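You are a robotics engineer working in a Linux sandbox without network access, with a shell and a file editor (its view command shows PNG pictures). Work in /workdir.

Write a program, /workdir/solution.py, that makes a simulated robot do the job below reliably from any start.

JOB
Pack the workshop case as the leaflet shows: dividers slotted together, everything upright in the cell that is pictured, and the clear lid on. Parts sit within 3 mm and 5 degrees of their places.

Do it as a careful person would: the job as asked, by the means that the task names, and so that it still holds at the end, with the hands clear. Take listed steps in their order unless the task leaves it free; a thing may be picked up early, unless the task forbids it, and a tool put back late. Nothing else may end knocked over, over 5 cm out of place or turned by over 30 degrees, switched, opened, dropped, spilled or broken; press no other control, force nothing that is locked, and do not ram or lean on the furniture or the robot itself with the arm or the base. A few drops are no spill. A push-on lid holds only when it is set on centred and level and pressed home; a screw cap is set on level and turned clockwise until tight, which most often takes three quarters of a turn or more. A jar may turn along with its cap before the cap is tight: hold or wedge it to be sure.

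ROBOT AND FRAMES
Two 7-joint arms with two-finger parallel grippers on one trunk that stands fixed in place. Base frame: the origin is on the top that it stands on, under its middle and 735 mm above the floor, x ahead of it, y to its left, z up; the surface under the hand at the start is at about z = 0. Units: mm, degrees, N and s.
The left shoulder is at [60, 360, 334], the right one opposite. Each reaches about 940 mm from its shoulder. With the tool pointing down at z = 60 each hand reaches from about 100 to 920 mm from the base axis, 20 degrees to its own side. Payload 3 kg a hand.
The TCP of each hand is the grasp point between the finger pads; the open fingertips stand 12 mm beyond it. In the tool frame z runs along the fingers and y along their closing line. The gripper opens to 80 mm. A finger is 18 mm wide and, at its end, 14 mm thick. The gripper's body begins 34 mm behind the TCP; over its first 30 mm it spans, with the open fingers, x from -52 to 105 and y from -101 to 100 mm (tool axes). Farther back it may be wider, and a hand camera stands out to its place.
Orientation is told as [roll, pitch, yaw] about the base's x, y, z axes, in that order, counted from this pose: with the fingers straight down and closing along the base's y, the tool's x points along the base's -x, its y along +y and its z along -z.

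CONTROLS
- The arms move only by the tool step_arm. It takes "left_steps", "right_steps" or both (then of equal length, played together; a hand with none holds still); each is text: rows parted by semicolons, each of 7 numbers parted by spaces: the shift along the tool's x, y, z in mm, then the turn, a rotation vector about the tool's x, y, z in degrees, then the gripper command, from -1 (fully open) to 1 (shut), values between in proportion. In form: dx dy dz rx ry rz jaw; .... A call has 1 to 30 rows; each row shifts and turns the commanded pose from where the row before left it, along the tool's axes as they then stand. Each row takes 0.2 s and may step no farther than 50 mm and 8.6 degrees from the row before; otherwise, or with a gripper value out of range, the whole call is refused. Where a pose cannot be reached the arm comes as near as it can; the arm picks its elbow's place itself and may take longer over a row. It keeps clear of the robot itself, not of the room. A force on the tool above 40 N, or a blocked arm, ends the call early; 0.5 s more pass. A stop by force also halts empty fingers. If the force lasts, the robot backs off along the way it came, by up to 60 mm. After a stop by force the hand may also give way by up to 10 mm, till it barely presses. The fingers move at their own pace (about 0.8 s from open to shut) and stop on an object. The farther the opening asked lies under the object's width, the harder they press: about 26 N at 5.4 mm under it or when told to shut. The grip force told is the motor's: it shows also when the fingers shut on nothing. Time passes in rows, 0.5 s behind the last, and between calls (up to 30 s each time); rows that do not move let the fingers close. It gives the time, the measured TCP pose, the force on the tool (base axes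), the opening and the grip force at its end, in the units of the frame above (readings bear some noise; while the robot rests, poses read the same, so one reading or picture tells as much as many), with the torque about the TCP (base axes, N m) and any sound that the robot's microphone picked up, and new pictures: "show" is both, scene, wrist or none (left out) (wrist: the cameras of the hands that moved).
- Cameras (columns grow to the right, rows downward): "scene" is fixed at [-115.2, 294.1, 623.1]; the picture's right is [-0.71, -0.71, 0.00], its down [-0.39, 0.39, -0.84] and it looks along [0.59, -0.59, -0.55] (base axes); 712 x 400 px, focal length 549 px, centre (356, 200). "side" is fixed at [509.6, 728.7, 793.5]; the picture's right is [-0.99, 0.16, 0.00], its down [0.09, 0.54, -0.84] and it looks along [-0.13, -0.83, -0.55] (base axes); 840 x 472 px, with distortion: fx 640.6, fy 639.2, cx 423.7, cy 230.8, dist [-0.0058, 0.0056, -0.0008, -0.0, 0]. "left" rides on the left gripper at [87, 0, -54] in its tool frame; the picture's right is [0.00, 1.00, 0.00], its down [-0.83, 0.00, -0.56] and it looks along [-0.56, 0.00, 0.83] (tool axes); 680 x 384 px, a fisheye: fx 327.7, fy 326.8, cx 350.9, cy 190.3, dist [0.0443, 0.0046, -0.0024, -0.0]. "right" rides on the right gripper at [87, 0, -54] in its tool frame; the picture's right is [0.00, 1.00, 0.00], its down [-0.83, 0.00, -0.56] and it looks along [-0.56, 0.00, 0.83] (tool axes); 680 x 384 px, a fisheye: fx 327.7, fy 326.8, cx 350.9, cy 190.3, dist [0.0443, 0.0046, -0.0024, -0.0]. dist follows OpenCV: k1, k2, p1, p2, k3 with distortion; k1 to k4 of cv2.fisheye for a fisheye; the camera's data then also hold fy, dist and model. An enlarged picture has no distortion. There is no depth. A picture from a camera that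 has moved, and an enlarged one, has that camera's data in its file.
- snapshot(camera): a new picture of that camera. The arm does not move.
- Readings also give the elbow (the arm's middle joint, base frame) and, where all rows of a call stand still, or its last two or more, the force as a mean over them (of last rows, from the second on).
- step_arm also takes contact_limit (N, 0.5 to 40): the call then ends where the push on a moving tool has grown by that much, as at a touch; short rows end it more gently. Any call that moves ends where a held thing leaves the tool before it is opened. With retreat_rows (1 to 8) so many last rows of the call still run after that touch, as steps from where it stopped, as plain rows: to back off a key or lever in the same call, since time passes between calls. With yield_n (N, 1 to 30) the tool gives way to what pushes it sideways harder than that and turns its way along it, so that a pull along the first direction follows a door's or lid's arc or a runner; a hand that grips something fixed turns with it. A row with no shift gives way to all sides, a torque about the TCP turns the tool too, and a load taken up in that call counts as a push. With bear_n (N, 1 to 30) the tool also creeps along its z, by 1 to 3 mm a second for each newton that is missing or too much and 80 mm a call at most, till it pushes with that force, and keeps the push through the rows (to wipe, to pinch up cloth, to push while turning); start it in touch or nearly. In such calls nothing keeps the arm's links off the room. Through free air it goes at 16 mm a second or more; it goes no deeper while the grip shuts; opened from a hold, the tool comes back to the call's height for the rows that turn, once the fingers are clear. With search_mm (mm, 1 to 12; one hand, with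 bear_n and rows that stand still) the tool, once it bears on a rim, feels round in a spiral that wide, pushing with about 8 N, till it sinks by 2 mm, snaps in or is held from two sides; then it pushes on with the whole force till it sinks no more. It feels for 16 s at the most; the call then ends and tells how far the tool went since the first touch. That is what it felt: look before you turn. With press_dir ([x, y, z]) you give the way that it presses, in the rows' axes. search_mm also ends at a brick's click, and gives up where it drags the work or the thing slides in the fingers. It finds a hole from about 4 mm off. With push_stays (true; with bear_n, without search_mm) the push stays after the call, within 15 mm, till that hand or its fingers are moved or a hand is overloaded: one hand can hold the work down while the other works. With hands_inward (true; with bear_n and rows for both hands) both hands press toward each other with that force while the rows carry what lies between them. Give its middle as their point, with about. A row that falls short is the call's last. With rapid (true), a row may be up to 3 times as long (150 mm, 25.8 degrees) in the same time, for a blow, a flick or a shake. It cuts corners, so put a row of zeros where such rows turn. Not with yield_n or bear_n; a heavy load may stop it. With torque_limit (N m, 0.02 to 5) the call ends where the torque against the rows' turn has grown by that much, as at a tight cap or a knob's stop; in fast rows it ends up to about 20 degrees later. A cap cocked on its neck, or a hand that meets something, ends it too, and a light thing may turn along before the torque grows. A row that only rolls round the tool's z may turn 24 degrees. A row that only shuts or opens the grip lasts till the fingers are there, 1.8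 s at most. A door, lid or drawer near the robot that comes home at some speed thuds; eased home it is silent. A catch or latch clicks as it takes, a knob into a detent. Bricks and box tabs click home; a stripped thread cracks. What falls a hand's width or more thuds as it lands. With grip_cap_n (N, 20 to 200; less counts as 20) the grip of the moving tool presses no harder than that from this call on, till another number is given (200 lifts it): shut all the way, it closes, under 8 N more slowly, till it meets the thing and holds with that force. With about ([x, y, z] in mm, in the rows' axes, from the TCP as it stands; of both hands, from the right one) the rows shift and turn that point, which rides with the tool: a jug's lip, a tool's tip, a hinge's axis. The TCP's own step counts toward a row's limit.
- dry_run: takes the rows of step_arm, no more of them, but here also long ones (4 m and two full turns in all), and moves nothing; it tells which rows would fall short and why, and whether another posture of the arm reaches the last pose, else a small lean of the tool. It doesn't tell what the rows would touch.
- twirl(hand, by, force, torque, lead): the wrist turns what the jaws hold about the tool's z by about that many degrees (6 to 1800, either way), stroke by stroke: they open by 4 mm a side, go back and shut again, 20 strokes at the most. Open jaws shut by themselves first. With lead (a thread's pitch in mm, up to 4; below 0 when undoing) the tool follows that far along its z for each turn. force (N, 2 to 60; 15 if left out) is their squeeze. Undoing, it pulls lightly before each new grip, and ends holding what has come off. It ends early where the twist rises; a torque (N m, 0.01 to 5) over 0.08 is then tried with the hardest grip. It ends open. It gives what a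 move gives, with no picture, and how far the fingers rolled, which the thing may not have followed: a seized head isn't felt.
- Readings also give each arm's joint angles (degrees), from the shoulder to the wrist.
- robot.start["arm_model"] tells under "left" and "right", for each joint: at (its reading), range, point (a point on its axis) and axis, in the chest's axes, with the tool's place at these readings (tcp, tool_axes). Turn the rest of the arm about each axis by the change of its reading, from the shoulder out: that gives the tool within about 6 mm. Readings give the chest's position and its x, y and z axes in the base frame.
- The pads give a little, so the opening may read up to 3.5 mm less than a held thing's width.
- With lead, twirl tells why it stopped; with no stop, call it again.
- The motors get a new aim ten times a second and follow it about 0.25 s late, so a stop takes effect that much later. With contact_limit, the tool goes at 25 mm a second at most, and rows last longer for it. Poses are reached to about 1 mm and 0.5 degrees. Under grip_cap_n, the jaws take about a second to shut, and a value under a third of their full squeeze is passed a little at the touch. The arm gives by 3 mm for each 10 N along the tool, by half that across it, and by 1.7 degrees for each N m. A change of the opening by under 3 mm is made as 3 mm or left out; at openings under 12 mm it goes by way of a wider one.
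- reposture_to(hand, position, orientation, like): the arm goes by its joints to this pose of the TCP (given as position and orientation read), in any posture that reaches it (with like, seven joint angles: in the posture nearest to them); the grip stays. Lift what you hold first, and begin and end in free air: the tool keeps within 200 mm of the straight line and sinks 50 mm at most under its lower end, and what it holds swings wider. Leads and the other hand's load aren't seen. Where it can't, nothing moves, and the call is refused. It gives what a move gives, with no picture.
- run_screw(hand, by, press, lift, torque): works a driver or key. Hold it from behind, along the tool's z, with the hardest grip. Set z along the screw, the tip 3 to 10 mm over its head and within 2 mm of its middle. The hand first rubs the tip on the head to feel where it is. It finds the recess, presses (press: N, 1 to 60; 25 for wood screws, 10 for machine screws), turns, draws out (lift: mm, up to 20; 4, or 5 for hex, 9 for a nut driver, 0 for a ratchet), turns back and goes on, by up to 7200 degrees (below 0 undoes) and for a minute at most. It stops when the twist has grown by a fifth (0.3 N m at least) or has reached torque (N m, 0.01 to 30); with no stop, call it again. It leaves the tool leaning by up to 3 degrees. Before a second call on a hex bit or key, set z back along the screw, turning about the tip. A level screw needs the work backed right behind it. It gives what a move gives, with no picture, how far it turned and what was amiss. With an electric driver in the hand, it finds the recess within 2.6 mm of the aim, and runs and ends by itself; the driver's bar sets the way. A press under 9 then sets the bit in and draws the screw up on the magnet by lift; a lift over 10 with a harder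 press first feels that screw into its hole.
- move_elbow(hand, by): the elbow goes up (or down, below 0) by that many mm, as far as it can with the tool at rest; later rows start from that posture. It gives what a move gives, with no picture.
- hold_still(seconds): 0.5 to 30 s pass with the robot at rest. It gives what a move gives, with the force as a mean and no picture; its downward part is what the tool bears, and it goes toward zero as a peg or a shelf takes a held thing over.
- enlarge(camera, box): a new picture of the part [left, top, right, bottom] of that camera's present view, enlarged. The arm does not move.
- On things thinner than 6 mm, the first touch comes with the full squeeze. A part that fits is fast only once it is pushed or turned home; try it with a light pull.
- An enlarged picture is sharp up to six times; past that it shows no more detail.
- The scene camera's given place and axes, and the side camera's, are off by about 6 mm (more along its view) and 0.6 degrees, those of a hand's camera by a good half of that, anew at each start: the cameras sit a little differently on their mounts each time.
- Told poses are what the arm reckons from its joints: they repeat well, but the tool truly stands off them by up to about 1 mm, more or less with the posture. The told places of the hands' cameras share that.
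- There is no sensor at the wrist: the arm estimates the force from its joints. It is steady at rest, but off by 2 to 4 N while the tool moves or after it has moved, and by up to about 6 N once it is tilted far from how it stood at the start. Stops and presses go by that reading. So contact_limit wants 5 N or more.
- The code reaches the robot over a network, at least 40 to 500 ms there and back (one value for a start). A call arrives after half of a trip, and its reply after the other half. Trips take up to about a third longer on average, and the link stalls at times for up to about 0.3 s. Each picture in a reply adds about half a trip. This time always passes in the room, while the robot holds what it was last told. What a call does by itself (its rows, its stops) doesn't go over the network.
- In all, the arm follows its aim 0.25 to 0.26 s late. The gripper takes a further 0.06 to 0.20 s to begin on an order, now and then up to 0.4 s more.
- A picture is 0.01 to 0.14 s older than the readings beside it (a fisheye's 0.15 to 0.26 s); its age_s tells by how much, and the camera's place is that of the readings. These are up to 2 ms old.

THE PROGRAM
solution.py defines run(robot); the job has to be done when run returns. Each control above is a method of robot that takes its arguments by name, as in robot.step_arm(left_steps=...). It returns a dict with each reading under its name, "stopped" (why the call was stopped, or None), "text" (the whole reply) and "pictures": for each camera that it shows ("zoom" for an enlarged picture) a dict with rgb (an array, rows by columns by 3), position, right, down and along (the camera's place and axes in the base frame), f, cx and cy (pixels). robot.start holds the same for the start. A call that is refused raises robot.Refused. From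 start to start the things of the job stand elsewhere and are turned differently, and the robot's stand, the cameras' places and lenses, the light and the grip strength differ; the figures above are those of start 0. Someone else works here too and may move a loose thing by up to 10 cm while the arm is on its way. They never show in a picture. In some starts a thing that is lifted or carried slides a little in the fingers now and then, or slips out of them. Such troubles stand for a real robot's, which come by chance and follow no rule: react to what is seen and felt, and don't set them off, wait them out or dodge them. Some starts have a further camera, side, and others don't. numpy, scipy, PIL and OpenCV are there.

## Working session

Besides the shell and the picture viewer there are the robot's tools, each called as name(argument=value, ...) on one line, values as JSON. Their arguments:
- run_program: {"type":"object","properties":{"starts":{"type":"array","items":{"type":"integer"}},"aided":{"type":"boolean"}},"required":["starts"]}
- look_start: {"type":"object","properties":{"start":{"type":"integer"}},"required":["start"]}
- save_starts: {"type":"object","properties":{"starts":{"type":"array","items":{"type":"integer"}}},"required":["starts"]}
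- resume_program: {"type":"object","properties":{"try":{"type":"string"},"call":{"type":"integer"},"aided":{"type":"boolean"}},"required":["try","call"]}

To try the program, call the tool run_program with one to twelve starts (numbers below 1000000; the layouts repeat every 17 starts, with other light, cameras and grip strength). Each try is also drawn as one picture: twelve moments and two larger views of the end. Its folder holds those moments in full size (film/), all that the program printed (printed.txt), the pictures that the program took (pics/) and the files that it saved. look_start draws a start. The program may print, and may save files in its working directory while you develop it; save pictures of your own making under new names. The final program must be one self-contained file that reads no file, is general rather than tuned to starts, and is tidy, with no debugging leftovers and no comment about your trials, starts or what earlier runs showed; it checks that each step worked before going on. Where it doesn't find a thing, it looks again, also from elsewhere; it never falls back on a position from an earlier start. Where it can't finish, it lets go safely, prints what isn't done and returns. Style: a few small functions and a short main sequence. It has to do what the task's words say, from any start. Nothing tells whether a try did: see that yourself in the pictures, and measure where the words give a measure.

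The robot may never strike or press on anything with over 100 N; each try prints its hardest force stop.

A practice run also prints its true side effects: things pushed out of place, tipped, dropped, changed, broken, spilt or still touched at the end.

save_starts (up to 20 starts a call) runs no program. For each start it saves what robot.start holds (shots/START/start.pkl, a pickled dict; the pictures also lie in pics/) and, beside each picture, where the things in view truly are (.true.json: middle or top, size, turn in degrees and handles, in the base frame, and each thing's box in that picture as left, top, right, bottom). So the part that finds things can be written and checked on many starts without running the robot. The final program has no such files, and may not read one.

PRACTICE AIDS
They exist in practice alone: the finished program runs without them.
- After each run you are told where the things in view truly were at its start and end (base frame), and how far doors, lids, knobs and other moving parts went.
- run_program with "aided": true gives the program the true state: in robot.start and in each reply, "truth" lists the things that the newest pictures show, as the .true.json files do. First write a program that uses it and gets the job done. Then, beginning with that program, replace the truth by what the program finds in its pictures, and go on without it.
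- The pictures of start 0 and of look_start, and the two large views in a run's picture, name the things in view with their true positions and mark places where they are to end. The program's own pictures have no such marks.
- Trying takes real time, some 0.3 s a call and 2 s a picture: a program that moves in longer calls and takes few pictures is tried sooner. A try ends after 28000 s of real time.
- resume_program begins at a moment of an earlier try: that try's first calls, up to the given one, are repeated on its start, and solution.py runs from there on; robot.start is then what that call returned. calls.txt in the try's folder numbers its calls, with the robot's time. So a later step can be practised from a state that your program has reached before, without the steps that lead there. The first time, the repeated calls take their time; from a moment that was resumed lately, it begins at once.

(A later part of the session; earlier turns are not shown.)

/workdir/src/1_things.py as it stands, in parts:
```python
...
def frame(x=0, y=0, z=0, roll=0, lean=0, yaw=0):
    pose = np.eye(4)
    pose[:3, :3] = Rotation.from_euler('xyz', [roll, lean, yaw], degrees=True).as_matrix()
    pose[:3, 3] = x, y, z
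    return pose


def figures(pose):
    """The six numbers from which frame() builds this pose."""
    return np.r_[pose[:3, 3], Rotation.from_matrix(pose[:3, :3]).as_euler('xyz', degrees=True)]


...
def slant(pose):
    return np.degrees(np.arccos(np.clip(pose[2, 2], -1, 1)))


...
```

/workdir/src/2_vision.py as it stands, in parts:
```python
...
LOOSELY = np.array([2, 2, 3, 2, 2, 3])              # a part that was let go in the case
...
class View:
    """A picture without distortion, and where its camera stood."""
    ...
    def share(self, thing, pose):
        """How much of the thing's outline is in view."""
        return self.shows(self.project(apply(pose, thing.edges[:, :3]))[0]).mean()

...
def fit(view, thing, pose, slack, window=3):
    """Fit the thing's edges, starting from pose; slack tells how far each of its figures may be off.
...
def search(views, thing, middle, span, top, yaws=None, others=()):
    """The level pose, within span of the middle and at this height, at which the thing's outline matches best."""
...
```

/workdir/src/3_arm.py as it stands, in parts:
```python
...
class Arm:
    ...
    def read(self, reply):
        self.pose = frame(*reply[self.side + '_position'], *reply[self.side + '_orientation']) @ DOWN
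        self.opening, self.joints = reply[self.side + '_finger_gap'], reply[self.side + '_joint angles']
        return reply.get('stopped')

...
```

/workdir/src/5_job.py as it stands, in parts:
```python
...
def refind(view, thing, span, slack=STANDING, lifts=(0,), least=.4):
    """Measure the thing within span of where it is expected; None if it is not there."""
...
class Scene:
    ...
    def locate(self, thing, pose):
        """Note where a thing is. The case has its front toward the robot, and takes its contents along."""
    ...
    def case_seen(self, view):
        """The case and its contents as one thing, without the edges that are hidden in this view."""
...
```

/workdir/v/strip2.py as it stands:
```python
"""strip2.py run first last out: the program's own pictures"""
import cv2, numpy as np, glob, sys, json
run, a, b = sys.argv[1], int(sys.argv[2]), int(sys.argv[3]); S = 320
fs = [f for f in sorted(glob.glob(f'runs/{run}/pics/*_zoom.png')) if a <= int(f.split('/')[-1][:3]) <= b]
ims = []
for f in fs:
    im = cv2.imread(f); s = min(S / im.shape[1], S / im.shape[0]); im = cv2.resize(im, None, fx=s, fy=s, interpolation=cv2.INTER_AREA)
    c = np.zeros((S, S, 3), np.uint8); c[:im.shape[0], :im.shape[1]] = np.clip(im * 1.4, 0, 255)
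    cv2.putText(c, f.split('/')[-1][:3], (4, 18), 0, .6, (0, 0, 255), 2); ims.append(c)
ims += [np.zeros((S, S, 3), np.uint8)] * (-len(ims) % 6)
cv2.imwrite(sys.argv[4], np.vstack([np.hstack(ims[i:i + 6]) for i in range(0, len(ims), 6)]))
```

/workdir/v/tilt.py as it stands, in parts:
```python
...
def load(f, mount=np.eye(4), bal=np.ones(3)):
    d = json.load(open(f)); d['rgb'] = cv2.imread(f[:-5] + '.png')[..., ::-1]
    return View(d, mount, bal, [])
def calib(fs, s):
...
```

View /workdir/v/a.png

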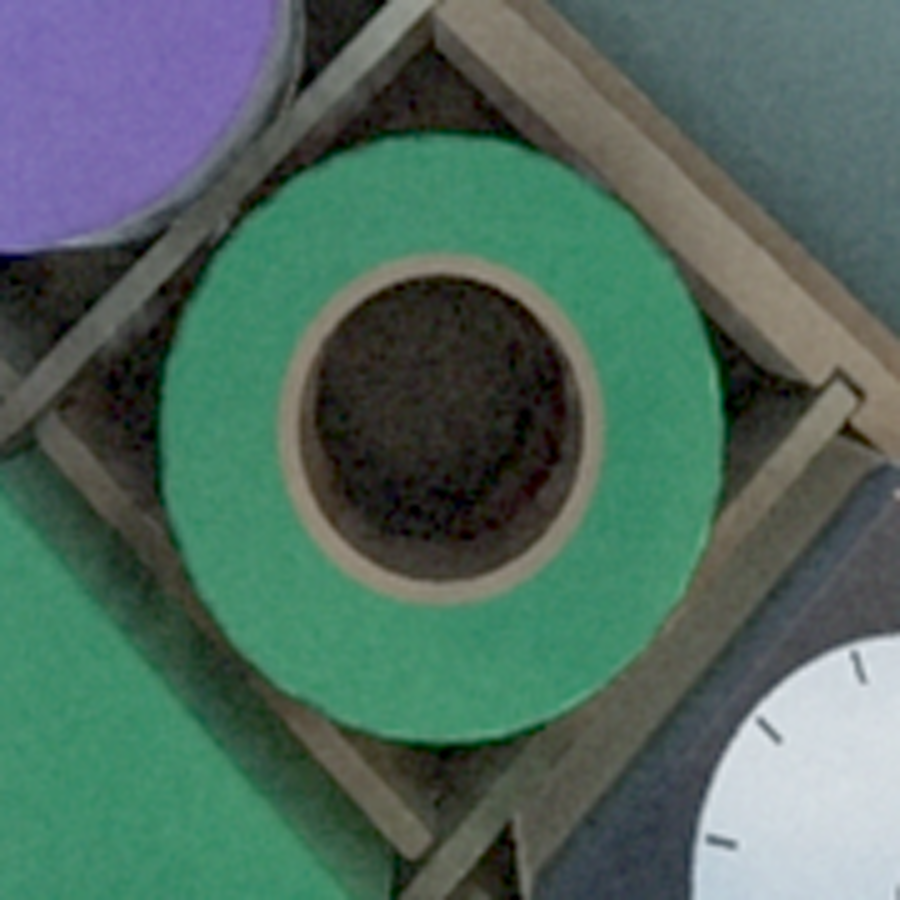

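```bash
cd /workdir && cmp solution.py v/final_055.py && cat > solution.py <<'EOF'
def run(robot):
    print({k: v for k, v in robot.start.items() if k in ('t', 'stopped', 'text')})
    r = robot.snapshot(camera='scene')
    for t in r.get('truth', []):
        print(t)
EOF
sed -n '/^425 /,/^445 /p' runs/055_start630/calls.txt
```

```text
425 693.8 s step_arm
426 695.0 s step_arm
427 696.3 s hold_still
428 697.5 s step_arm
429 698.8 s hold_still
430 699.0 s enlarge
431 703.1 s step_arm
432 709.9 s step_arm
433 711.2 s hold_still
434 711.4 s enlarge
435 712.6 s step_arm
436 715.0 s step_arm
437 717.5 s step_arm
438 718.9 s step_arm
439 720.2 s hold_still
440 721.3 s step_arm
441 723.7 s step_arm
442 724.7 s step_arm
443 726.0 s hold_still
444 726.2 s enlarge
445 727.8 s hold_still
```

resume_program(try="055_start613", call=834, aided=true)

```text
start 613: the program ran to its end; ended at 1529 s after 1 calls; force stops 1, the hardest at 42 N; side effects: none; picture: runs/056_start613/film.png
truly, at the start (base frame, mm): workshop case middle [250.0, -363.0, 25.0], turned -89.0 degrees; long divider middle [343.0, -197.0, 22.0], turned 1.0 degrees; short divider middle [397.0, -146.0, 22.0], turned 1.0 degrees; short divider middle [396.0, -96.0, 22.0], turned 1.0 degrees; short divider middle [262.0, -148.0, 22.0], turned 1.0 degrees; pink note cube middle [437.0, -541.0, 31.0], turned -89.0 degrees; yellow note cube middle [273.0, -625.0, 31.0], turned -89.0 degrees; green note cube middle [187.0, -544.0, 31.0], turned -89.0 degrees; blue note cube middle [438.0, -623.0, 31.0], turned -89.0 degrees; pin tub middle [355.0, -624.0, 31.0], turned -89.0 degrees; timer middle [272.0, -543.0, 28.0], turned -89.0 degrees; magnet tub middle [171.0, -96.0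, 31.0], turned -89.0 degrees; red sticker roll middle [354.0, -542.0, 19.0], turned -89.0 degrees; green sticker roll middle [188.0, -626.0, 19.0], turned -89.0 degrees; clear lid middle [410.0, -361.0, 37.0], turned -89.0 degrees; blue ink cartridge middle [487.0, 15.0, 60.0], turned -90.0 degrees
truly, at the end (base frame, mm): workshop case middle [273.0, -363.0, 25.0], turned -89.0 degrees; long divider middle [273.0, -363.0, 28.0], turned -89.0 degrees; short divider middle [272.0, -307.0, 28.0], turned 1.0 degrees; short divider middle [274.0, -419.0, 28.0], turned 1.0 degrees; short divider middle [273.0, -363.0, 28.0], turned 1.0 degrees; pink note cube middle [300.0, -278.0, 37.0], turned -89.0 degrees; yellow note cube middle [300.0, -334.0, 37.0], turned -178.0 degrees; green note cube middle [301.0, -391.0, 37.0], turned -89.0 degrees; blue note cube middle [303.0, -446.0, 37.0], turned 91.0 degrees; pin tub middle [243.0, -279.0, 37.0], turned -119.0 degrees; timer middle [243.0, -335.0, 34.0], turned -89.0 degrees; magnet tub middle [246.0, -447.0, 37.0], turned -88.0 degrees; red sticker roll middle [247.0, -394.0, 25.0], turned -88.0 degrees; green sticker roll middle [246.0, -391.0, 47.0], turned -90.0 degrees; clear lid middle [410.0, -365.0, 37.0], turned -89.0 degrees; green work board middle [310.0, -362.0, 9.0], turned -89.0 degrees
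.3, -21.0]\nright_elbow: [-24.0, -360.2, 649.9]\nleft joints allow a turn about the tool's z of: [10.0, -350.0]\nchest position: [-0.0, -0.1, 334.1]\nchest axes: [[1.0, 0.0, 0.0], [0.0, 1.0, 0.0], [0.0, 0.0, 1.0]]\nstops so far: 1, the hardest at 42 N", 't': 1529.1}
{'name': 'workshop case', 'centre': [273.0, -363.0, 25.0], 'size': [241.0, 129.0, 34.0], 'yaw': -89.0, 'tilt': 0, 'foot_top_z': [8.0, 42.0]}
{'name': 'long divider', 'centre': [273.0, -363.0, 28.0], 'size': [226.0, 3.0, 28.0], 'yaw': -89.0, 'tilt': 0, 'foot_top_z': [14.0, 42.0]}
{'name': 'short divider', 'centre': [272.0, -307.0, 28.0], 'size': [114.0, 3.0, 28.0], 'yaw': 1.0, 'tilt': 0, 'foot_top_z': [14.0, 42.0]}
{'name': 'short divider', 'centre': [274.0, -419.0, 28.0], 'size': [114.0, 3.0, 28.0], 'yaw': 1.0, 'tilt': 0, 'foot_top_z': [14.0, 42.0]}
{'name': 'short divider', 'centre': [273.0, -363.0, 28.0], 'size': [114.0, 3.0, 28.0], 'yaw': 1.0, 'tilt': 0, 'foot_top_z': [14.0, 42.0]}
{'name': 'pink note cube', 'centre': [300.0, -278.0, 37.0], 'size': [50.0, 50.0, 46.0], 'yaw': -89.0, 'tilt': 0, 'foot_top_z': [14.0, 60.0]}
{'name': 'yellow note cube', 'centre': [300.0, -334.0, 37.0], 'size': [50.0, 50.0, 46.0], 'yaw': -178.0, 'tilt': 0, 'foot_top_z': [14.0, 60.0]}
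{'name': 'green note cube', 'centre': [301.0, -391.0, 37.0], 'size': [50.0, 50.0, 46.0], 'yaw': -89.0, 'tilt': 0, 'foot_top_z': [14.0, 60.0]}
{'name': 'blue note cube', 'centre': [303.0, -446.0, 37.0], 'size': [50.0, 50.0, 46.0], 'yaw': 91.0, 'tilt': 0, 'foot_top_z': [14.0, 60.0]}
{'name': 'pin tub', 'centre': [243.0, -279.0, 37.0], 'size': [50.0, 50.0, 45.0], 'yaw': -119.0, 'tilt': 0, 'foot_top_z': [14.0, 59.0]}
{'name': 'timer', 'centre': [243.0, -335.0, 34.0], 'size': [50.0, 50.0, 40.0], 'yaw': -89.0, 'tilt': 0, 'foot_top_z': [14.0, 54.0]}
{'name': 'magnet tub', 'centre': [246.0, -447.0, 37.0], 'size': [50.0, 50.0, 45.0], 'yaw': -88.0, 'tilt': 0, 'foot_top_z': [14.0, 59.0]}
{'name': 'red sticker roll', 'centre': [247.0, -394.0, 25.0], 'size': [50.0, 50.0, 22.0], 'yaw': -88.0, 'tilt': 0, 'foot_top_z': [14.0, 36.0]}
{'name': 'green sticker roll', 'centre': [246.0, -391.0, 47.0], 'size': [50.0, 50.0, 22.0], 'yaw': -90.0, 'tilt': 0, 'foot_top_z': [36.0, 58.0]}
{'name': 'clear lid', 'centre': [410.0, -365.0, 37.0], 'size': [241.0, 129.0, 57.0], 'yaw': -89.0, 'tilt': 0, 'foot_top_z': [8.0, 65.0]}
{'name': 'green work board', 'centre': [310.0, -362.0, 9.0], 'size': [600.0, 340.0, 17.0], 'yaw': -89.0, 'tilt': 0, 'foot_top_z': [0.0, 17.0]}
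```

```bash
cd /workdir && cat > solution.py <<'EOF'
def run(robot):
    r = robot.snapshot(camera='scene')
    for t in r.get('truth', []):
        if 'roll' in t['name'] or 'lid' in t['name'] or 'case' in t['name']:
            print(t)
EOF
```

```text
(no output)
```

resume_program(try="055_start613", call=844, aided=true)

```text
start 613: the program ran to its end; ended at 1541 s after 1 calls; force stops 0; side effects: case lid is still touched; picture: runs/057_start613/film.png
truly, at the start (base frame, mm): workshop case middle [250.0, -363.0, 25.0], turned -89.0 degrees; long divider middle [343.0, -197.0, 22.0], turned 1.0 degrees; short divider middle [397.0, -146.0, 22.0], turned 1.0 degrees; short divider middle [396.0, -96.0, 22.0], turned 1.0 degrees; short divider middle [262.0, -148.0, 22.0], turned 1.0 degrees; pink note cube middle [437.0, -541.0, 31.0], turned -89.0 degrees; yellow note cube middle [273.0, -625.0, 31.0], turned -89.0 degrees; green note cube middle [187.0, -544.0, 31.0], turned -89.0 degrees; blue note cube middle [438.0, -623.0, 31.0], turned -89.0 degrees; pin tub middle [355.0, -624.0, 31.0], turned -89.0 degrees; timer middle [272.0, -543.0, 28.0], turned -89.0 degrees; magnet tub middle [171.0, -96.0, 31.0], turned -89.0 degrees; red sticker roll middle [354.0, -542.0, 19.0], turned -89.0 degrees; green sticker roll middle [188.0, -626.0, 19.0], turned -89.0 degrees; clear lid middle [410.0, -361.0, 37.0], turned -89.0 degrees; blue ink cartridge middle [487.0, 15.0, 60.0], turned -90.0 degrees
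truly, at the end (base frame, mm): workshop case middle [273.0, -363.0, 25.0], turned -89.0 degrees; long divider middle [273.0, -363.0, 28.0], turned -89.0 degrees; short divider middle [272.0, -307.0, 28.0], turned 1.0 degrees; short divider middle [274.0, -419.0, 28.0], turned 1.0 degrees; short divider middle [273.0, -363.0, 28.0], turned 1.0 degrees; pink note cube middle [300.0, -278.0, 37.0], turned -89.0 degrees; yellow note cube middle [300.0, -334.0, 37.0], turned -178.0 degrees; green note cube middle [301.0, -391.0, 37.0], turned -89.0 degrees; blue note cube middle [303.0, -446.0, 37.0], turned 91.0 degrees; pin tub middle [243.0, -279.0, 37.0], turned -119.0 degrees; timer middle [243.0, -335.0, 34.0], turned -89.0 degrees; magnet tub middle [246.0, -448.0, 37.0], turned -88.0 degrees; red sticker roll middle [246.0, -390.0, 25.0], turned -79.0 degrees; green sticker roll middle [247.0, -390.0, 50.0], turned -128.0 degrees; clear lid middle [275.0, -364.0, 102.0], turned -89.0 degrees; green work board middle [310.0, -362.0, 9.0], turned -89.0 degrees
{'name': 'workshop case', 'centre': [273.0, -363.0, 25.0], 'size': [241.0, 129.0, 34.0], 'yaw': -89.0, 'tilt': 0, 'foot_top_z': [8.0, 42.0]}
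{'name': 'red sticker roll', 'centre': [246.0, -390.0, 25.0], 'size': [50.0, 50.0, 22.0], 'yaw': -79.0, 'tilt': 0, 'foot_top_z': [14.0, 36.0]}
{'name': 'green sticker roll', 'centre': [247.0, -390.0, 50.0], 'size': [50.0, 50.0, 22.0], 'yaw': -128.0, 'tilt': 7, 'foot_top_z': [35.0, 65.0]}
{'name': 'clear lid', 'centre': [275.0, -364.0, 102.0], 'size': [241.0, 129.0, 57.0], 'yaw': -89.0, 'tilt': 0, 'foot_top_z': [73.0, 130.0]}
```

resume_program(try="055_start613", call=839, aided=true)

```text
start 613: the program ran to its end; ended at 1536 s after 1 calls; force stops 0; side effects: none; picture: runs/058_start613/film.png
truly, at the start (base frame, mm): workshop case middle [250.0, -363.0, 25.0], turned -89.0 degrees; long divider middle [343.0, -197.0, 22.0], turned 1.0 degrees; short divider middle [397.0, -146.0, 22.0], turned 1.0 degrees; short divider middle [396.0, -96.0, 22.0], turned 1.0 degrees; short divider middle [262.0, -148.0, 22.0], turned 1.0 degrees; pink note cube middle [437.0, -541.0, 31.0], turned -89.0 degrees; yellow note cube middle [273.0, -625.0, 31.0], turned -89.0 degrees; green note cube middle [187.0, -544.0, 31.0], turned -89.0 degrees; blue note cube middle [438.0, -623.0, 31.0], turned -89.0 degrees; pin tub middle [355.0, -624.0, 31.0], turned -89.0 degrees; timer middle [272.0, -543.0, 28.0], turned -89.0 degrees; magnet tub middle [171.0, -96.0, 31.0], turned -89.0 degrees; red sticker roll middle [354.0, -542.0, 19.0], turned -89.0 degrees; green sticker roll middle [188.0, -626.0, 19.0], turned -89.0 degrees; clear lid middle [410.0, -361.0, 37.0], turned -89.0 degrees; blue ink cartridge middle [487.0, 15.0, 60.0], turned -90.0 degrees
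truly, at the end (base frame, mm): workshop case middle [273.0, -363.0, 25.0], turned -89.0 degrees; long divider middle [273.0, -363.0, 28.0], turned -89.0 degrees; short divider middle [272.0, -307.0, 28.0], turned 1.0 degrees; short divider middle [274.0, -419.0, 28.0], turned 1.0 degrees; short divider middle [273.0, -363.0, 28.0], turned 1.0 degrees; pink note cube middle [300.0, -278.0, 37.0], turned -89.0 degrees; yellow note cube middle [300.0, -334.0, 37.0], turned -178.0 degrees; green note cube middle [301.0, -391.0, 37.0], turned -89.0 degrees; blue note cube middle [303.0, -446.0, 37.0], turned 91.0 degrees; pin tub middle [243.0, -279.0, 37.0], turned -119.0 degrees; timer middle [243.0, -335.0, 34.0], turned -89.0 degrees; magnet tub middle [246.0, -447.0, 37.0], turned -88.0 degrees; red sticker roll middle [247.0, -394.0, 25.0], turned -88.0 degrees; green sticker roll middle [246.0, -391.0, 47.0], turned -90.0 degrees; clear lid middle [410.0, -365.0, 37.0], turned -89.0 degrees; green work board middle [310.0, -362.0, 9.0], turned -89.0 degrees
{'name': 'workshop case', 'centre': [273.0, -363.0, 25.0], 'size': [241.0, 129.0, 34.0], 'yaw': -89.0, 'tilt': 0, 'foot_top_z': [8.0, 42.0]}
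{'name': 'red sticker roll', 'centre': [247.0, -394.0, 25.0], 'size': [50.0, 50.0, 22.0], 'yaw': -88.0, 'tilt': 0, 'foot_top_z': [14.0, 36.0]}
{'name': 'green sticker roll', 'centre': [246.0, -391.0, 47.0], 'size': [50.0, 50.0, 22.0], 'yaw': -90.0, 'tilt': 0, 'foot_top_z': [36.0, 58.0]}
{'name': 'clear lid', 'centre': [410.0, -365.0, 37.0], 'size': [241.0, 129.0, 57.0], 'yaw': -89.0, 'tilt': 0, 'foot_top_z': [8.0, 65.0]}
```

resume_program(try="055_start613", call=842, aided=true)

```text
start 613: the program ran to its end; ended at 1539 s after 1 calls; force stops 0; side effects: case lid is still touched; picture: runs/059_start613/film.png
truly, at the start (base frame, mm): workshop case middle [250.0, -363.0, 25.0], turned -89.0 degrees; long divider middle [343.0, -197.0, 22.0], turned 1.0 degrees; short divider middle [397.0, -146.0, 22.0], turned 1.0 degrees; short divider middle [396.0, -96.0, 22.0], turned 1.0 degrees; short divider middle [262.0, -148.0, 22.0], turned 1.0 degrees; pink note cube middle [437.0, -541.0, 31.0], turned -89.0 degrees; yellow note cube middle [273.0, -625.0, 31.0], turned -89.0 degrees; green note cube middle [187.0, -544.0, 31.0], turned -89.0 degrees; blue note cube middle [438.0, -623.0, 31.0], turned -89.0 degrees; pin tub middle [355.0, -624.0, 31.0], turned -89.0 degrees; timer middle [272.0, -543.0, 28.0], turned -89.0 degrees; magnet tub middle [171.0, -96.0, 31.0], turned -89.0 degrees; red sticker roll middle [354.0, -542.0, 19.0], turned -89.0 degrees; green sticker roll middle [188.0, -626.0, 19.0], turned -89.0 degrees; clear lid middle [410.0, -361.0, 37.0], turned -89.0 degrees; blue ink cartridge middle [487.0, 15.0, 60.0], turned -90.0 degrees
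truly, at the end (base frame, mm): workshop case middle [273.0, -363.0, 25.0], turned -89.0 degrees; long divider middle [273.0, -363.0, 28.0], turned -89.0 degrees; short divider middle [272.0, -307.0, 28.0], turned 1.0 degrees; short divider middle [274.0, -419.0, 28.0], turned 1.0 degrees; short divider middle [273.0, -363.0, 28.0], turned 1.0 degrees; pink note cube middle [300.0, -278.0, 37.0], turned -89.0 degrees; yellow note cube middle [300.0, -334.0, 37.0], turned -178.0 degrees; green note cube middle [301.0, -391.0, 37.0], turned -89.0 degrees; blue note cube middle [303.0, -446.0, 37.0], turned 91.0 degrees; pin tub middle [243.0, -279.0, 37.0], turned -119.0 degrees; timer middle [243.0, -335.0, 34.0], turned -89.0 degrees; magnet tub middle [246.0, -448.0, 37.0], turned -88.0 degrees; red sticker roll middle [246.0, -390.0, 25.0], turned -79.0 degrees; green sticker roll middle [247.0, -390.0, 50.0], turned -128.0 degrees; clear lid middle [410.0, -364.0, 87.0], turned -89.0 degrees; green work board middle [310.0, -362.0, 9.0], turned -89.0 degrees
{'name': 'workshop case', 'centre': [273.0, -363.0, 25.0], 'size': [241.0, 129.0, 34.0], 'yaw': -89.0, 'tilt': 0, 'foot_top_z': [8.0, 42.0]}
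{'name': 'red sticker roll', 'centre': [246.0, -390.0, 25.0], 'size': [50.0, 50.0, 22.0], 'yaw': -79.0, 'tilt': 0, 'foot_top_z': [14.0, 36.0]}
{'name': 'green sticker roll', 'centre': [247.0, -390.0, 50.0], 'size': [50.0, 50.0, 22.0], 'yaw': -128.0, 'tilt': 7, 'foot_top_z': [35.0, 65.0]}
{'name': 'clear lid', 'centre': [409.0, -364.0, 86.0], 'size': [241.0, 129.0, 57.0], 'yaw': -89.0, 'tilt': 0, 'foot_top_z': [58.0, 115.0]}
```

```bash
cd /workdir && cat > v/red.py <<'EOF'
import sys
runs = sys.argv[1:]
src = open('v/tilt.py').read().split("if __name__")[0]; exec(src)
for run in runs:
    s = Scene(); fs = sorted(glob.glob(f'runs/{run}/pics/*_zoom.json'), key=lambda f: int(f.split('/')[-1].split('_')[0]))
    mount, bal = calib(fs, s)
    s.packed = s.parts[:12]
    for p in s.parts: p.pose = s.case.pose @ p.place
    v = load(fs[-7], mount, bal)
    q, sc = search([v], s.parts[11], s.parts[11].pose[:2, 3], 100, 59, [0])
    s.locate(s.case, frame(*(q - s.parts[11].pose)[:2, 3]) @ s.case.pose)
    s.locate(s.case, refind(v, s.case_seen(v), 16, least=.2))
    s.packed = s.parts[:10]
    for f in fs[-26:-7]:
        v = load(f, mount, bal)
        if v.share(s.case, s.case.pose) < .5: continue
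        c = refind(v, s.case_seen(v), 8, least=.2)
        if c is None: continue
        p = s.parts[10]; seat = c @ p.place
        q, sup = fit(v, p, seat, LOOSELY)
        if sup > .3: print(run, f.split('/')[-1][:4], figures(c)[[0, 1, 5]], 'red', figures(inv(seat) @ q)[:5], 'sup %.2f' % sup, flush=True)
EOF
python3 v/red.py 055_start613 055_start630 055_start647 055_start616 055_start614; python3 v/strip2.py 055_start613 805 865 v/a.png
```

```text
055_start613 835_ [+273.6 -363.7  -89.1] red [+2.1 +1.7 -0.3 -1.7 -0.3] sup 0.94
055_start613 850_ [+273.9 -363.9  -89.1] red [+2.0 +1.7 -0.6 -1.2 -0.1] sup 0.96
055_start613 855_ [+273.9 -364.1  -89.1] red [+2.1 +1.7 -0.3 -0.7 -0.4] sup 0.96
055_start613 862_ [+273.8 -364.0  -89.0] red [+2.0 +1.7 -0.5 -1.1 -0.1] sup 0.96
055_start630 419_ [+272.8 -365.0  -88.9] red [+0.3 +1.3 -1.0 -0.6 +0.1] sup 0.98
055_start630 433_ [+273.0 -365.1  -88.9] red [-0.1 +1.3 -1.2 -0.8 -0.1] sup 1.00
055_start630 435_ [+272.9 -365.1  -89.0] red [-0.1 +1.2 -0.9 -1.0 -0.3] sup 1.00
055_start630 440_ [+273.0 -365.1  -88.9] red [-0.1 +1.4 -0.9 -0.4 -0.1] sup 1.00
055_start630 447_ [+273.1 -365.0  -88.8] red [-0.0 +1.3 -0.8 -0.7 -0.2] sup 1.00
055_start630 463_ [+272.6 -365.4  -88.7] red [+0.2 +1.1 +0.3 +0.0 +0.3] sup 0.31
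055_start647 485_ [+271.2 -364.4  -90.3] red [+0.3 +0.7 -0.8 -0.6 +0.2] sup 1.00
055_start647 501_ [+271.2 -364.7  -90.3] red [-0.0 +0.8 -0.9 -0.8 -0.1] sup 1.00
055_start647 506_ [+270.9 -364.7  -90.3] red [+0.1 +0.8 -0.6 -0.7 -0.6] sup 0.95
055_start647 513_ [+271.0 -364.8  -90.4] red [+0.0 +0.8 -0.7 -0.6 -0.3] sup 1.00
055_start647 529_ [+270.9 -364.8  -90.1] red [+0.7 +0.9 -0.2 +0.0 -0.2] sup 0.36
055_start647 534_ [+270.9 -365.1  -90.3] red [+1.3 -0.5 -1.5 -0.4 -0.5] sup 0.33
055_start616 372_ [+282.5 -373.8  -88.7] red [-0.9 -1.0 -0.9 -0.4 +0.6] sup 0.36
055_start616 393_ [+282.4 -374.1  -88.7] red [-2.1 -0.3 -1.3 +0.2 -0.3] sup 0.31
055_start616 400_ [+282.4 -374.2  -88.7] red [-0.6 -1.1 -1.1 -0.1 -0.2] sup 0.98
055_start616 416_ [+282.6 -374.1  -88.7] red [-1.0 -1.1 -1.2 -0.0 -0.5] sup 1.00
055_start616 421_ [+282.7 -374.1  -88.7] red [-1.0 -1.2 -0.8 -0.1 -0.7] sup 0.93
055_start616 429_ [+282.6 -374.2  -88.7] red [-1.0 -1.1 -1.1 +0.0 -0.5] sup 0.95
055_start616 464_ [+282.5 -374.1  -88.8] red [-1.0 -1.5 -0.2 -1.2 -1.7] sup 0.33
055_start614 403_ [+284.7 -369.4  -89.4] red [-1.0 +0.7 -0.4 -0.2 +0.1] sup 1.00
055_start614 421_ [+284.8 -369.3  -89.5] red [-1.1 +0.6 -0.1 -0.4 -0.6] sup 0.98
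055_start614 426_ [+285.0 -369.0  -89.4] red [-0.9 +0.5 +0.1 -0.5 -0.1] sup 1.00
055_start614 433_ [+284.7 -369.3  -89.4] red [-1.0 +0.6 -0.2 -0.3 -0.1] sup 1.00
```

View /workdir/v/a.png

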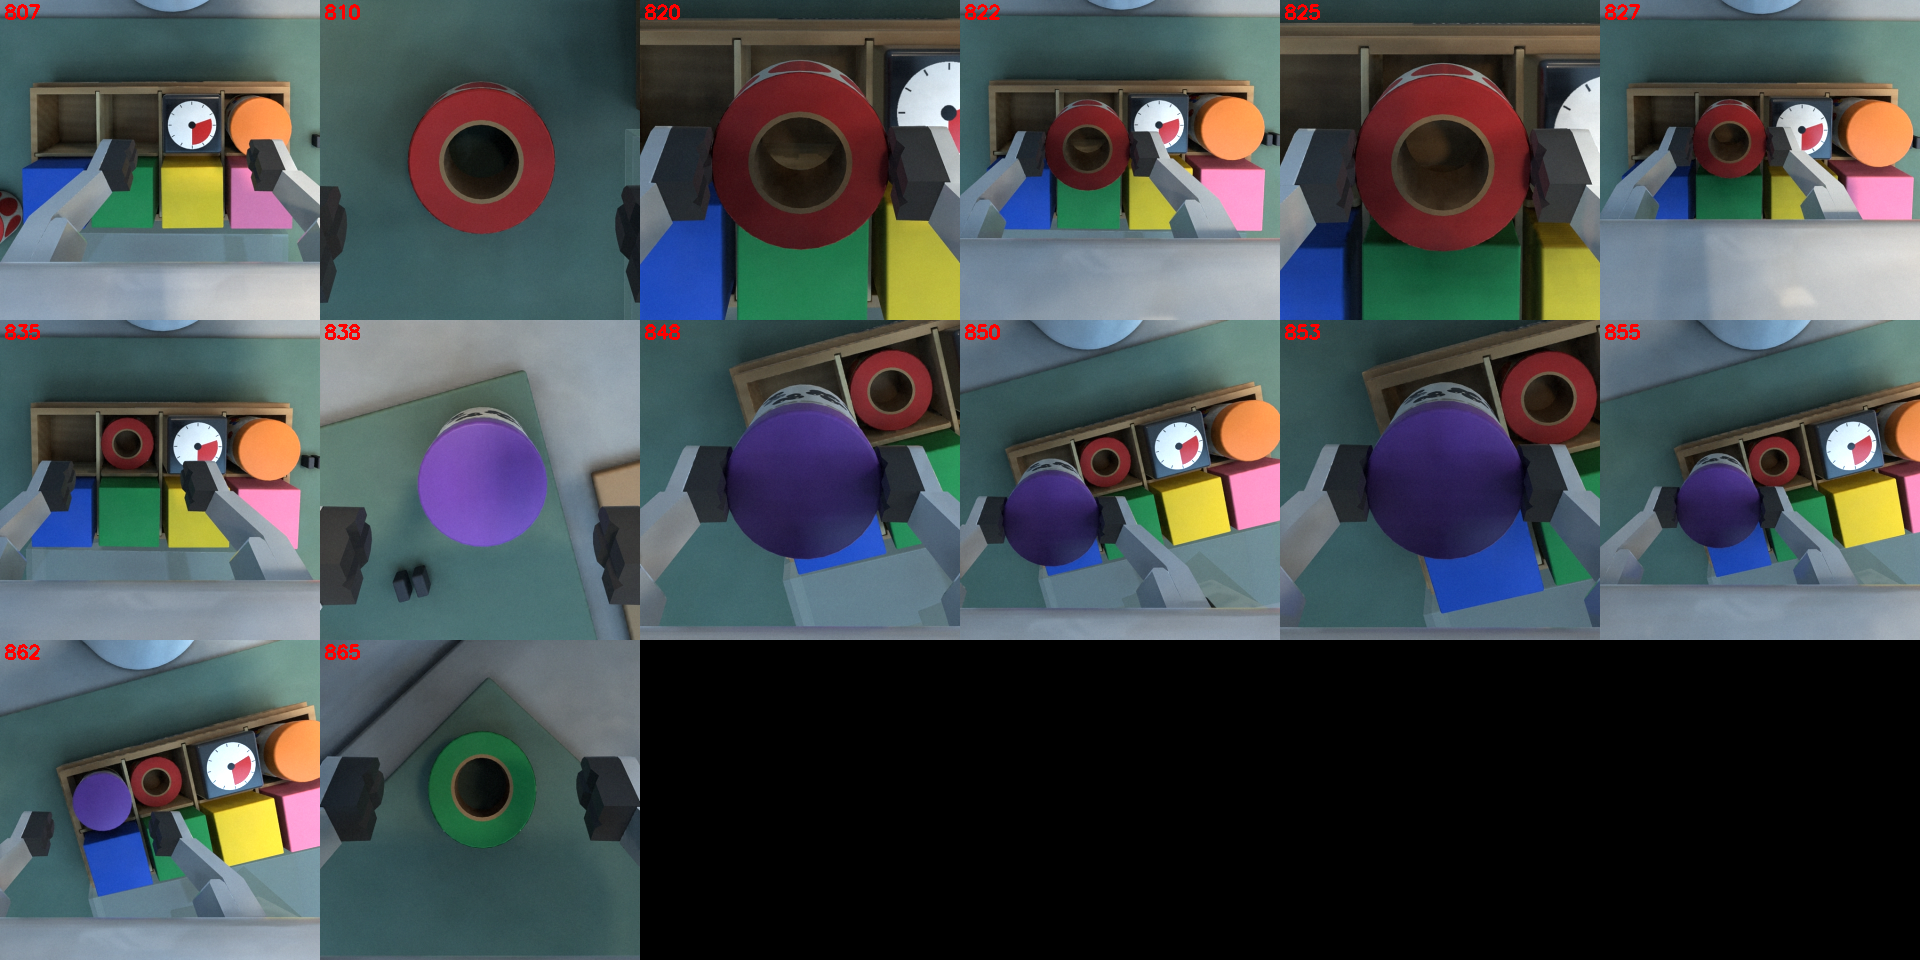

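resume_program(try="055_start613", call=841, aided=true)

```text
start 613: the program ran to its end; ended at 1538 s after 1 calls; force stops 0; side effects: case lid is still touched; picture: runs/060_start613/film.png
truly, at the start (base frame, mm): workshop case middle [250.0, -363.0, 25.0], turned -89.0 degrees; long divider middle [343.0, -197.0, 22.0], turned 1.0 degrees; short divider middle [397.0, -146.0, 22.0], turned 1.0 degrees; short divider middle [396.0, -96.0, 22.0], turned 1.0 degrees; short divider middle [262.0, -148.0, 22.0], turned 1.0 degrees; pink note cube middle [437.0, -541.0, 31.0], turned -89.0 degrees; yellow note cube middle [273.0, -625.0, 31.0], turned -89.0 degrees; green note cube middle [187.0, -544.0, 31.0], turned -89.0 degrees; blue note cube middle [438.0, -623.0, 31.0], turned -89.0 degrees; pin tub middle [355.0, -624.0, 31.0], turned -89.0 degrees; timer middle [272.0, -543.0, 28.0], turned -89.0 degrees; magnet tub middle [171.0, -96.0, 31.0], turned -89.0 degrees; red sticker roll middle [354.0, -542.0, 19.0], turned -89.0 degrees; green sticker roll middle [188.0, -626.0, 19.0], turned -89.0 degrees; clear lid middle [410.0, -361.0, 37.0], turned -89.0 degrees; blue ink cartridge middle [487.0, 15.0, 60.0], turned -90.0 degrees
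truly, at the end (base frame, mm): workshop case middle [273.0, -363.0, 25.0], turned -89.0 degrees; long divider middle [273.0, -363.0, 28.0], turned -89.0 degrees; short divider middle [272.0, -307.0, 28.0], turned 1.0 degrees; short divider middle [274.0, -419.0, 28.0], turned 1.0 degrees; short divider middle [273.0, -363.0, 28.0], turned 1.0 degrees; pink note cube middle [300.0, -278.0, 37.0], turned -89.0 degrees; yellow note cube middle [300.0, -334.0, 37.0], turned -178.0 degrees; green note cube middle [301.0, -391.0, 37.0], turned -89.0 degrees; blue note cube middle [303.0, -446.0, 37.0], turned 91.0 degrees; pin tub middle [243.0, -279.0, 37.0], turned -119.0 degrees; timer middle [243.0, -335.0, 34.0], turned -89.0 degrees; magnet tub middle [246.0, -448.0, 37.0], turned -88.0 degrees; red sticker roll middle [246.0, -390.0, 25.0], turned -79.0 degrees; green sticker roll middle [247.0, -390.0, 50.0], turned -128.0 degrees; clear lid middle [410.0, -365.0, 37.0], turned -89.0 degrees; green work board middle [310.0, -362.0, 9.0], turned -89.0 degrees
{'name': 'workshop case', 'centre': [273.0, -363.0, 25.0], 'size': [241.0, 129.0, 34.0], 'yaw': -89.0, 'tilt': 0, 'foot_top_z': [8.0, 42.0]}
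{'name': 'red sticker roll', 'centre': [246.0, -390.0, 25.0], 'size': [50.0, 50.0, 22.0], 'yaw': -79.0, 'tilt': 0, 'foot_top_z': [14.0, 36.0]}
{'name': 'green sticker roll', 'centre': [247.0, -390.0, 50.0], 'size': [50.0, 50.0, 22.0], 'yaw': -128.0, 'tilt': 7, 'foot_top_z': [35.0, 65.0]}
{'name': 'clear lid', 'centre': [410.0, -365.0, 37.0], 'size': [241.0, 129.0, 57.0], 'yaw': -89.0, 'tilt': 0, 'foot_top_z': [8.0, 65.0]}
```

```bash
cd /workdir && cp v/final_055.py solution.py && ls runs | cut -d_ -f1 | sort | uniq -c | tail -22 | tr '\n' ' '; echo; cat src/9_debug.py; cat la.sh lq.sh; for r in $(ls runs | tail -150); do [ -f runs/$r/log.txt ] && echo $r; done | cut -d_ -f1 | uniq -c | tr '\n' ' '
```

```text
     12 039       1 040       6 041       4 042       6 043      12 044       8 045      12 046      12 047       6 048      12 049       6 050       1 051       1 052       1 053       6 054      12 055       1 056       1 057       1 058       1 059       1 060 


# DEBUG
import pickle, time, traceback
np.set_printoptions(precision=2, suppress=True, linewidth=220)
LOG = []; CALLS = []; TRUTH = {}; OUT = open('log.txt', 'w'); N = [0]; NOW = [0]; JOB = []
def say(*a): print(*a, file=OUT, flush=True)
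def note(*a): say('   note', *[round(x, 1) if isinstance(x, float) else x for x in a])
TN = {'case': 'workshop case', 'lid': 'clear lid'}
def tr(thing, pose):
    w = TN.get(thing.name, thing.name).split()
    c = [t for t in TRUTH.get('t', []) if w[0] in t['name'] and w[-1] in t['name']]
    if not c: return ''
    t = min(c, key=lambda t: norm(np.array(t['centre'][:2]) - pose[:2, 3]))
    return 'TRUE %s top %s yaw %s tilt %s' % (t['centre'][:2], t['foot_top_z'][1], t['yaw'], t['tilt'])
class Proxy:
    def __init__(s, r): s.r = r; s.start = r.start; s.Refused = r.Refused
    def __getattr__(s, n):
        def f(**k):
            r = getattr(s.r, n)(**k); N[0] += 1; CALLS.append((n, k, {a: b for a, b in r.items() if a != 'pictures'})); NOW[0] = r.get('t', NOW[0])
            if r.get('truth') and r.get('pictures'):
                t = r['truth']; TRUTH['t'] = t['things'] if isinstance(t, dict) else t
            if n == 'reposture_to' or (r.get('right_elbow') and r['right_elbow'][1] < -525 and n == 'step_arm'): say('   !elbow call', N[0], n, r['right_elbow'], r['right_joint angles'])
            if r.get('stopped'): say('   !stop call', N[0], r['stopped'][:230])
            for line in r.get('text', '').split('\n'):
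                if any(w in line for w in ('sound', 'heard', 'microphone', 'click', 'thud', 'out of reach', 'short by', 'leant', 'struck', 'lean on')): say('   !text call', N[0], line[:190])
            return r
        return f
_fit = fit
def fit(view, thing, pose, slack, window=3):
    p, s = _fit(view, thing, pose, slack, window); views = [view]
    LOG.append(dict(call=views[0].call, calls=[v.call for v in views], name=thing.name, camera=views[0].camera, start=pose, pose=p, slack=slack, support=s))
    if not QUIET[0]: say('   fit', views[0].call, thing.name, figures(p), 'd', figures(inv(pose) @ p), 'sup %.2f' % s, 'score %.2f' % SCORE[0], tr(thing, p))
    LOG[-1].update(score=SCORE[0], true=tr(thing, p), quiet=QUIET[0]); SCORE[0] = 0
    return p, s
_search = search
def search(views, thing, *a, **k):
    p, s = _search(views, thing, *a, **k)
    SCORE[0] = max(SCORE[0], s)
    return p, s
QUIET = [0]; SCORE = [0]
_look = Arm.look
def look(s, *a, **k):
    v = _look(s, *a, **k); v.call = N[0]; v.tool = s.pose
    np.savez_compressed('view%03d.npz' % N[0], rgb=np.uint8(v.rgb * 255 + .5), camera=v.camera, f=v.f, centre=v.centre, tool=s.pose, free=v.free)
    return v
Arm.look = look
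def wrap(name, quiet=0):
    old = getattr(Job, name)
    def new(s, *a, **k):
        d = []
        for x in a:
            if isinstance(x, Thing): d.append(x.name)
            if isinstance(x, Arm): d.append('%s %s gap %.1f' % (x.side, x.load and x.load.name, x.opening))
            if isinstance(x, Plan) and name == 'pick':
                g = x.grip; d.append('%s yaw %.0f lean %.0f off %s twist %s gap %s' % (x.arm.side, x.arm.heading(a[0].pose @ g), figures(g @ DOWN)[4], g[:3, 3], x.twist, x.gap))
        if name == 'put_in': d.append('yaw %.0f drop %.1f' % (a[0].heading(s.case.pose @ a[0].load.place @ a[1] @ inv(a[0].grip)), a[2]))
        if name != 'advance': say('%s [call %d t %.0f]' % (name, N[0], NOW[0]), *d)
        QUIET[0] += quiet
        try: r = old(s, *a, **k)
        except Trouble as t:
            if name in ('advance', 'survey'): say('   TROUBLE call', N[0], t)
            raise
        finally: QUIET[0] -= quiet
        if name == 'survey': say('    ', '; '.join('%s %s' % (p.name[:8], figures(p.pose)[[0, 1, 5]].round(1)) for p in [s.leaflet, s.case] + s.parts if p not in s.packed and not p.astray), 'ASTRAY', [p.name for p in s.loose() if p.astray])
        return r
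    setattr(Job, name, new)
for n_ in ('calibrate', 'pick', 'put_in', 'set_down', 'make_way', 'advance', 'draw_case', 'track_down', 'rescue', 'hand_over', 'nudge'): wrap(n_)
wrap('survey', 1)
HUNTS = []; _hf = Scene.hunt_for
def hunt_for(s, part, views):
    HUNTS.append(dict(index=s.parts.index(part), calls=[v.call for v in views], boxes=s.lookalikes(part), greys=s.greys(part), wood=s.wood, area=s.area, truth=TRUTH.get('t'),
                      poses=[p.pose for p in s.parts], case=s.case.pose, leaflet=s.leaflet.pose, blocks=s.room.blocks, packed=[s.parts.index(p) for p in s.packed]))
    try: ok = _hf(s, part, views); HUNTS[-1]['pose'] = part.pose; return ok
    finally: pickle.dump(HUNTS, open('hunts.pkl', 'wb'))
Scene.hunt_for = hunt_for
_run = run
def run(robot):
    t0 = time.time()
    try: _run(Proxy(robot))
    except Exception: say(traceback.format_exc()); print('EXC', traceback.format_exc()[-200:])
    finally: pickle.dump(LOG, open('log.pkl', 'wb')); pickle.dump(CALLS, open('calls.pkl', 'wb')); say('END t', NOW[0], 'calls', N[0], 'real %.0f' % (time.time() - t0))
#!/bin/bash
# la.sh run: actions only
./lq.sh $1 200 | grep -v "note rim\|note sunk\|^survey\|note result\|^track\|^rescue\|heard: \|^calib\|on purpose\|^END" | awk '/note hunt/ {h++; if (h==2) print; next} {print; h=0}' | sed -E 's/ note hunt//; s/\[call ([0-9]+) t [0-9]+\]/@\1/; s/ twist 0//; s/\.([0-9])[0-9]/.\1/g' | cut -c1-${2:-135}
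#!/bin/bash
# lq.sh run: log without fits
grep -v "^   fit\|!stop.*changed by as much\|^     \|note mount\|!elbow" runs/$1/log.txt | sed -E 's/ +/ /g; s/\[ /[/g' | cut -c1-${2:-170}
      4 032       5 033       1 034       3 035       4 036       4 037       4 038      12 039       6 041       6 043      12 044       8 045       6 048       6 050       6 054 
```

```bash
cd /workdir && cat > v/res.py <<'EOF'
import glob, re, numpy as np, collections
D = collections.defaultdict(list)
for f in sorted(glob.glob('runs/0[345]*/log.txt')):
    cur, hunted = None, False
    for l in open(f):
        if l.startswith('put_in'): cur = re.search(r'(left|right) (.*) gap', l)[2]; hunted = False
        if l.startswith('track_down'): hunted = True
        if 'note result' in l and not hunted:
            v = np.array(re.findall(r'-?\d+\.?\d*', l), float)
            if len(v) == 4: D[cur].append((f.split('/')[1], v))
for k, rows in D.items():
    a = np.array([v for _, v in rows]); off = np.hypot(a[:, 0], a[:, 1])
    print('%-14s n=%3d height pct50/95/max %.1f %.1f %.1f | off %.1f %.1f %.1f | mean xy %.2f %.2f' % (k, len(a), *np.percentile(a[:, 3], (50, 95, 100)), *np.percentile(off, (50, 95, 100)), *np.median(a[:, :2], 0)),
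          [(r, v.tolist()) for r, v in rows if v[3] > 2.9 or (np.hypot(*v[:2]) > 2.3 and 'roll' in k)][:6])
EOF
python3 v/res.py
```

```text
long divider   n= 87 height pct50/95/max 0.7 1.2 2.4 | off 0.4 0.9 1.6 | mean xy 0.08 0.16 []
short divider  n=209 height pct50/95/max 1.1 3.0 6.1 | off 0.6 0.9 239.9 | mean xy 0.56 0.05 [('030_start10', [0.84, 0.06, 0.41, 2.94]), ('030_start13', [174.56, 164.52, 0.69, 6.07]), ('030_start3', [0.71, 0.09, -0.07, 3.22]), ('030_start3', [0.84, 0.23, -0.09, 2.93]), ('033_start3', [0.76, -0.52, -0.04, 3.48]), ('039_start200', [0.82, 0.09, -0.04, 3.0])]
pink cube      n= 49 height pct50/95/max 0.8 2.9 3.5 | off 0.6 1.5 1.6 | mean xy 0.11 -0.28 [('043_start1', [0.34, -0.88, 0.17, 3.55])]
yellow cube    n= 50 height pct50/95/max 0.6 1.5 2.7 | off 0.6 1.3 1.6 | mean xy 0.05 0.07 []
green cube     n= 52 height pct50/95/max 0.8 2.5 6.4 | off 0.7 1.5 240.1 | mean xy 0.23 0.10 [('030_start10', [174.95, 164.45, 0.81, 6.44]), ('030_start3', [177.98, 156.12, -0.09, 6.36])]
blue cube      n= 50 height pct50/95/max 0.5 1.8 2.1 | off 0.8 1.6 1.6 | mean xy -0.15 -0.18 []
pin tub        n= 53 height pct50/95/max 0.7 1.2 1.3 | off 0.7 2.2 3.5 | mean xy 0.16 -0.21 []
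timer          n= 40 height pct50/95/max 0.6 1.0 1.4 | off 0.8 1.7 1.7 | mean xy 0.15 -0.56 []
red roll       n= 35 height pct50/95/max 1.1 1.5 1.6 | off 0.9 1.9 2.1 | mean xy 0.36 0.57 []
magnet tub     n= 42 height pct50/95/max 0.7 1.2 1.3 | off 1.0 2.8 3.2 | mean xy 0.15 -0.47 []
green roll     n= 34 height pct50/95/max 0.7 1.3 1.8 | off 0.7 1.4 1.9 | mean xy 0.00 0.37 []
lid            n= 33 height pct50/95/max 1.0 1.4 1.6 | off 0.5 1.0 1.2 | mean xy 0.22 0.06 []
```

```bash
cd /workdir && cat > v/thru.py <<'EOF'
"""thru.py run...: round parts measured in the views taken with the lid in hand (debug runs)"""
import sys, glob, pickle, os
exec(''.join(open(f'src/{n}.py').read() for n in ('1_things', '2_vision', '3_arm', '4_plan', '5_job')))
note = lambda *a: None
np.set_printoptions(precision=1, suppress=True, linewidth=220, sign='+', floatmode='fixed')
def load(run, call):
    d = np.load(f'runs/{run}/view{call:03d}.npz'); v = View.__new__(View)
    v.rgb, v.camera, v.f, v.centre, v.free = np.float32(d['rgb'] / 255), d['camera'], float(d['f']), d['centre'], d['free']
    return v
for run in sys.argv[1:]:
    if not os.path.exists(f'runs/{run}/log.pkl'): continue
    log = pickle.load(open(f'runs/{run}/log.pkl', 'rb')); s = Scene()
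    if not log or log[-1]['name'] != 'lid': continue
    cases = {e['call']: e for e in log if e['name'] == 'case'}
    out = []
    for call in sorted(cases)[-2:]:
        v = load(run, call); case = cases[call]['pose']; case = case if case[0, 1] > 0 else case @ frame(yaw=180)
        p = s.parts[12]; seat = case @ p.place
        q, sup = fit(v, p, seat, np.array([3, 3, 4, 5, 5, 3]), 4)
        out.append('%s tilt %.1f sup %.2f share %.2f' % (figures(inv(seat) @ q)[:3], slant(q), sup, v.share(p, seat)))
    print(run, ' | '.join(out), flush=True)
EOF
python3 v/thru.py $(cd runs; ls -d 044_* 045_* 048_* 050_* 054_*)
```

```text
044_start341 [+0.4 -0.6 -0.4] tilt 0.5 sup 0.83 share 0.92 | [+0.4 -0.8 -0.8] tilt 0.9 sup 0.94 share 0.89
044_start342 [-0.1 +0.8 +0.5] tilt 1.4 sup 0.94 share 0.93 | [-0.2 +0.8 +0.0] tilt 0.5 sup 0.96 share 0.90
044_start343 [+0.1 +0.4 -0.2] tilt 0.8 sup 0.88 share 0.89 | [+0.1 +0.4 -0.1] tilt 1.0 sup 0.91 share 0.89
044_start344 [-0.4 -0.1 +0.0] tilt 0.8 sup 0.97 share 0.89 | [-0.4 -0.1 -0.2] tilt 0.6 sup 0.97 share 0.88
044_start345 [+0.0 +1.1 -1.0] tilt 0.3 sup 0.98 share 0.89 | [+0.2 +1.2 -0.1] tilt 1.3 sup 0.93 share 0.88
044_start346 [-0.7 -0.0 -0.3] tilt 0.2 sup 0.94 share 0.89 | [-0.7 +0.0 -0.2] tilt 0.8 sup 0.91 share 0.88
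044_start347 [-0.5 -0.3 -0.3] tilt 0.6 sup 0.85 share 0.88 | [-0.3 -0.2 +0.0] tilt 0.8 sup 0.81 share 0.88
044_start348 [-0.3 +0.7 -0.4] tilt 0.8 sup 0.90 share 0.87 | [-0.3 +0.7 -0.4] tilt 0.7 sup 1.00 share 0.87
044_start349 [+0.0 +0.9 -0.2] tilt 0.1 sup 0.88 share 0.89 | [+0.1 +0.9 +0.0] tilt 0.6 sup 0.90 share 0.87
044_start358 [+0.0 -0.2 +0.0] tilt 0.7 sup 0.85 share 0.90 | [-0.0 -0.2 +0.1] tilt 1.2 sup 0.91 share 0.89
044_start359 [+0.5 +0.5 +0.1] tilt 1.1 sup 0.92 share 0.92 | [+0.6 +0.5 +0.0] tilt 0.9 sup 0.94 share 0.90
044_start361 [+0.1 -0.3 +0.1] tilt 0.7 sup 0.89 share 0.91 | [+0.1 -0.4 -0.2] tilt 0.5 sup 0.89 share 0.89
045_start11 [-0.0 -0.1 +0.4] tilt 4.5 sup 0.15 share 1.00 | [-1.2 +1.7 +0.6] tilt 1.5 sup 0.19 share 1.00
045_start2 [+2.0 +0.1 +2.7] tilt 1.7 sup 0.21 share 1.00 | [+1.3 -0.4 +2.4] tilt 5.0 sup 0.21 share 1.00
045_start4 [-3.6 -0.8 +0.2] tilt 3.1 sup 0.19 share 1.00 | [-2.4 -0.3 +0.8] tilt 3.6 sup 0.17 share 1.00
048_start425 [+0.2 +1.3 -0.2] tilt 0.8 sup 0.97 share 0.89 | [+0.2 +1.4 -0.3] tilt 0.5 sup 0.94 share 0.89
048_start426 [-1.0 +0.9 +0.5] tilt 1.1 sup 0.89 share 0.90 | [-1.1 +0.8 +0.2] tilt 0.8 sup 0.85 share 0.90
048_start427 [-0.9 -1.6 +0.4] tilt 1.1 sup 0.96 share 0.93 | [-1.1 -1.8 -0.4] tilt 0.3 sup 0.98 share 0.90
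048_start428 [-0.4 +0.5 -0.3] tilt 0.7 sup 0.86 share 0.90 | [-0.4 +0.5 -0.3] tilt 1.2 sup 0.94 share 0.89
048_start429 [-0.4 +0.6 -0.3] tilt 0.8 sup 0.91 share 0.89 | [-0.5 +0.6 -0.4] tilt 0.4 sup 0.93 share 0.89
048_start430 [-0.1 +0.7 +0.4] tilt 0.7 sup 0.85 share 0.89 | [-0.1 +0.6 +0.1] tilt 1.1 sup 0.89 share 0.87
```

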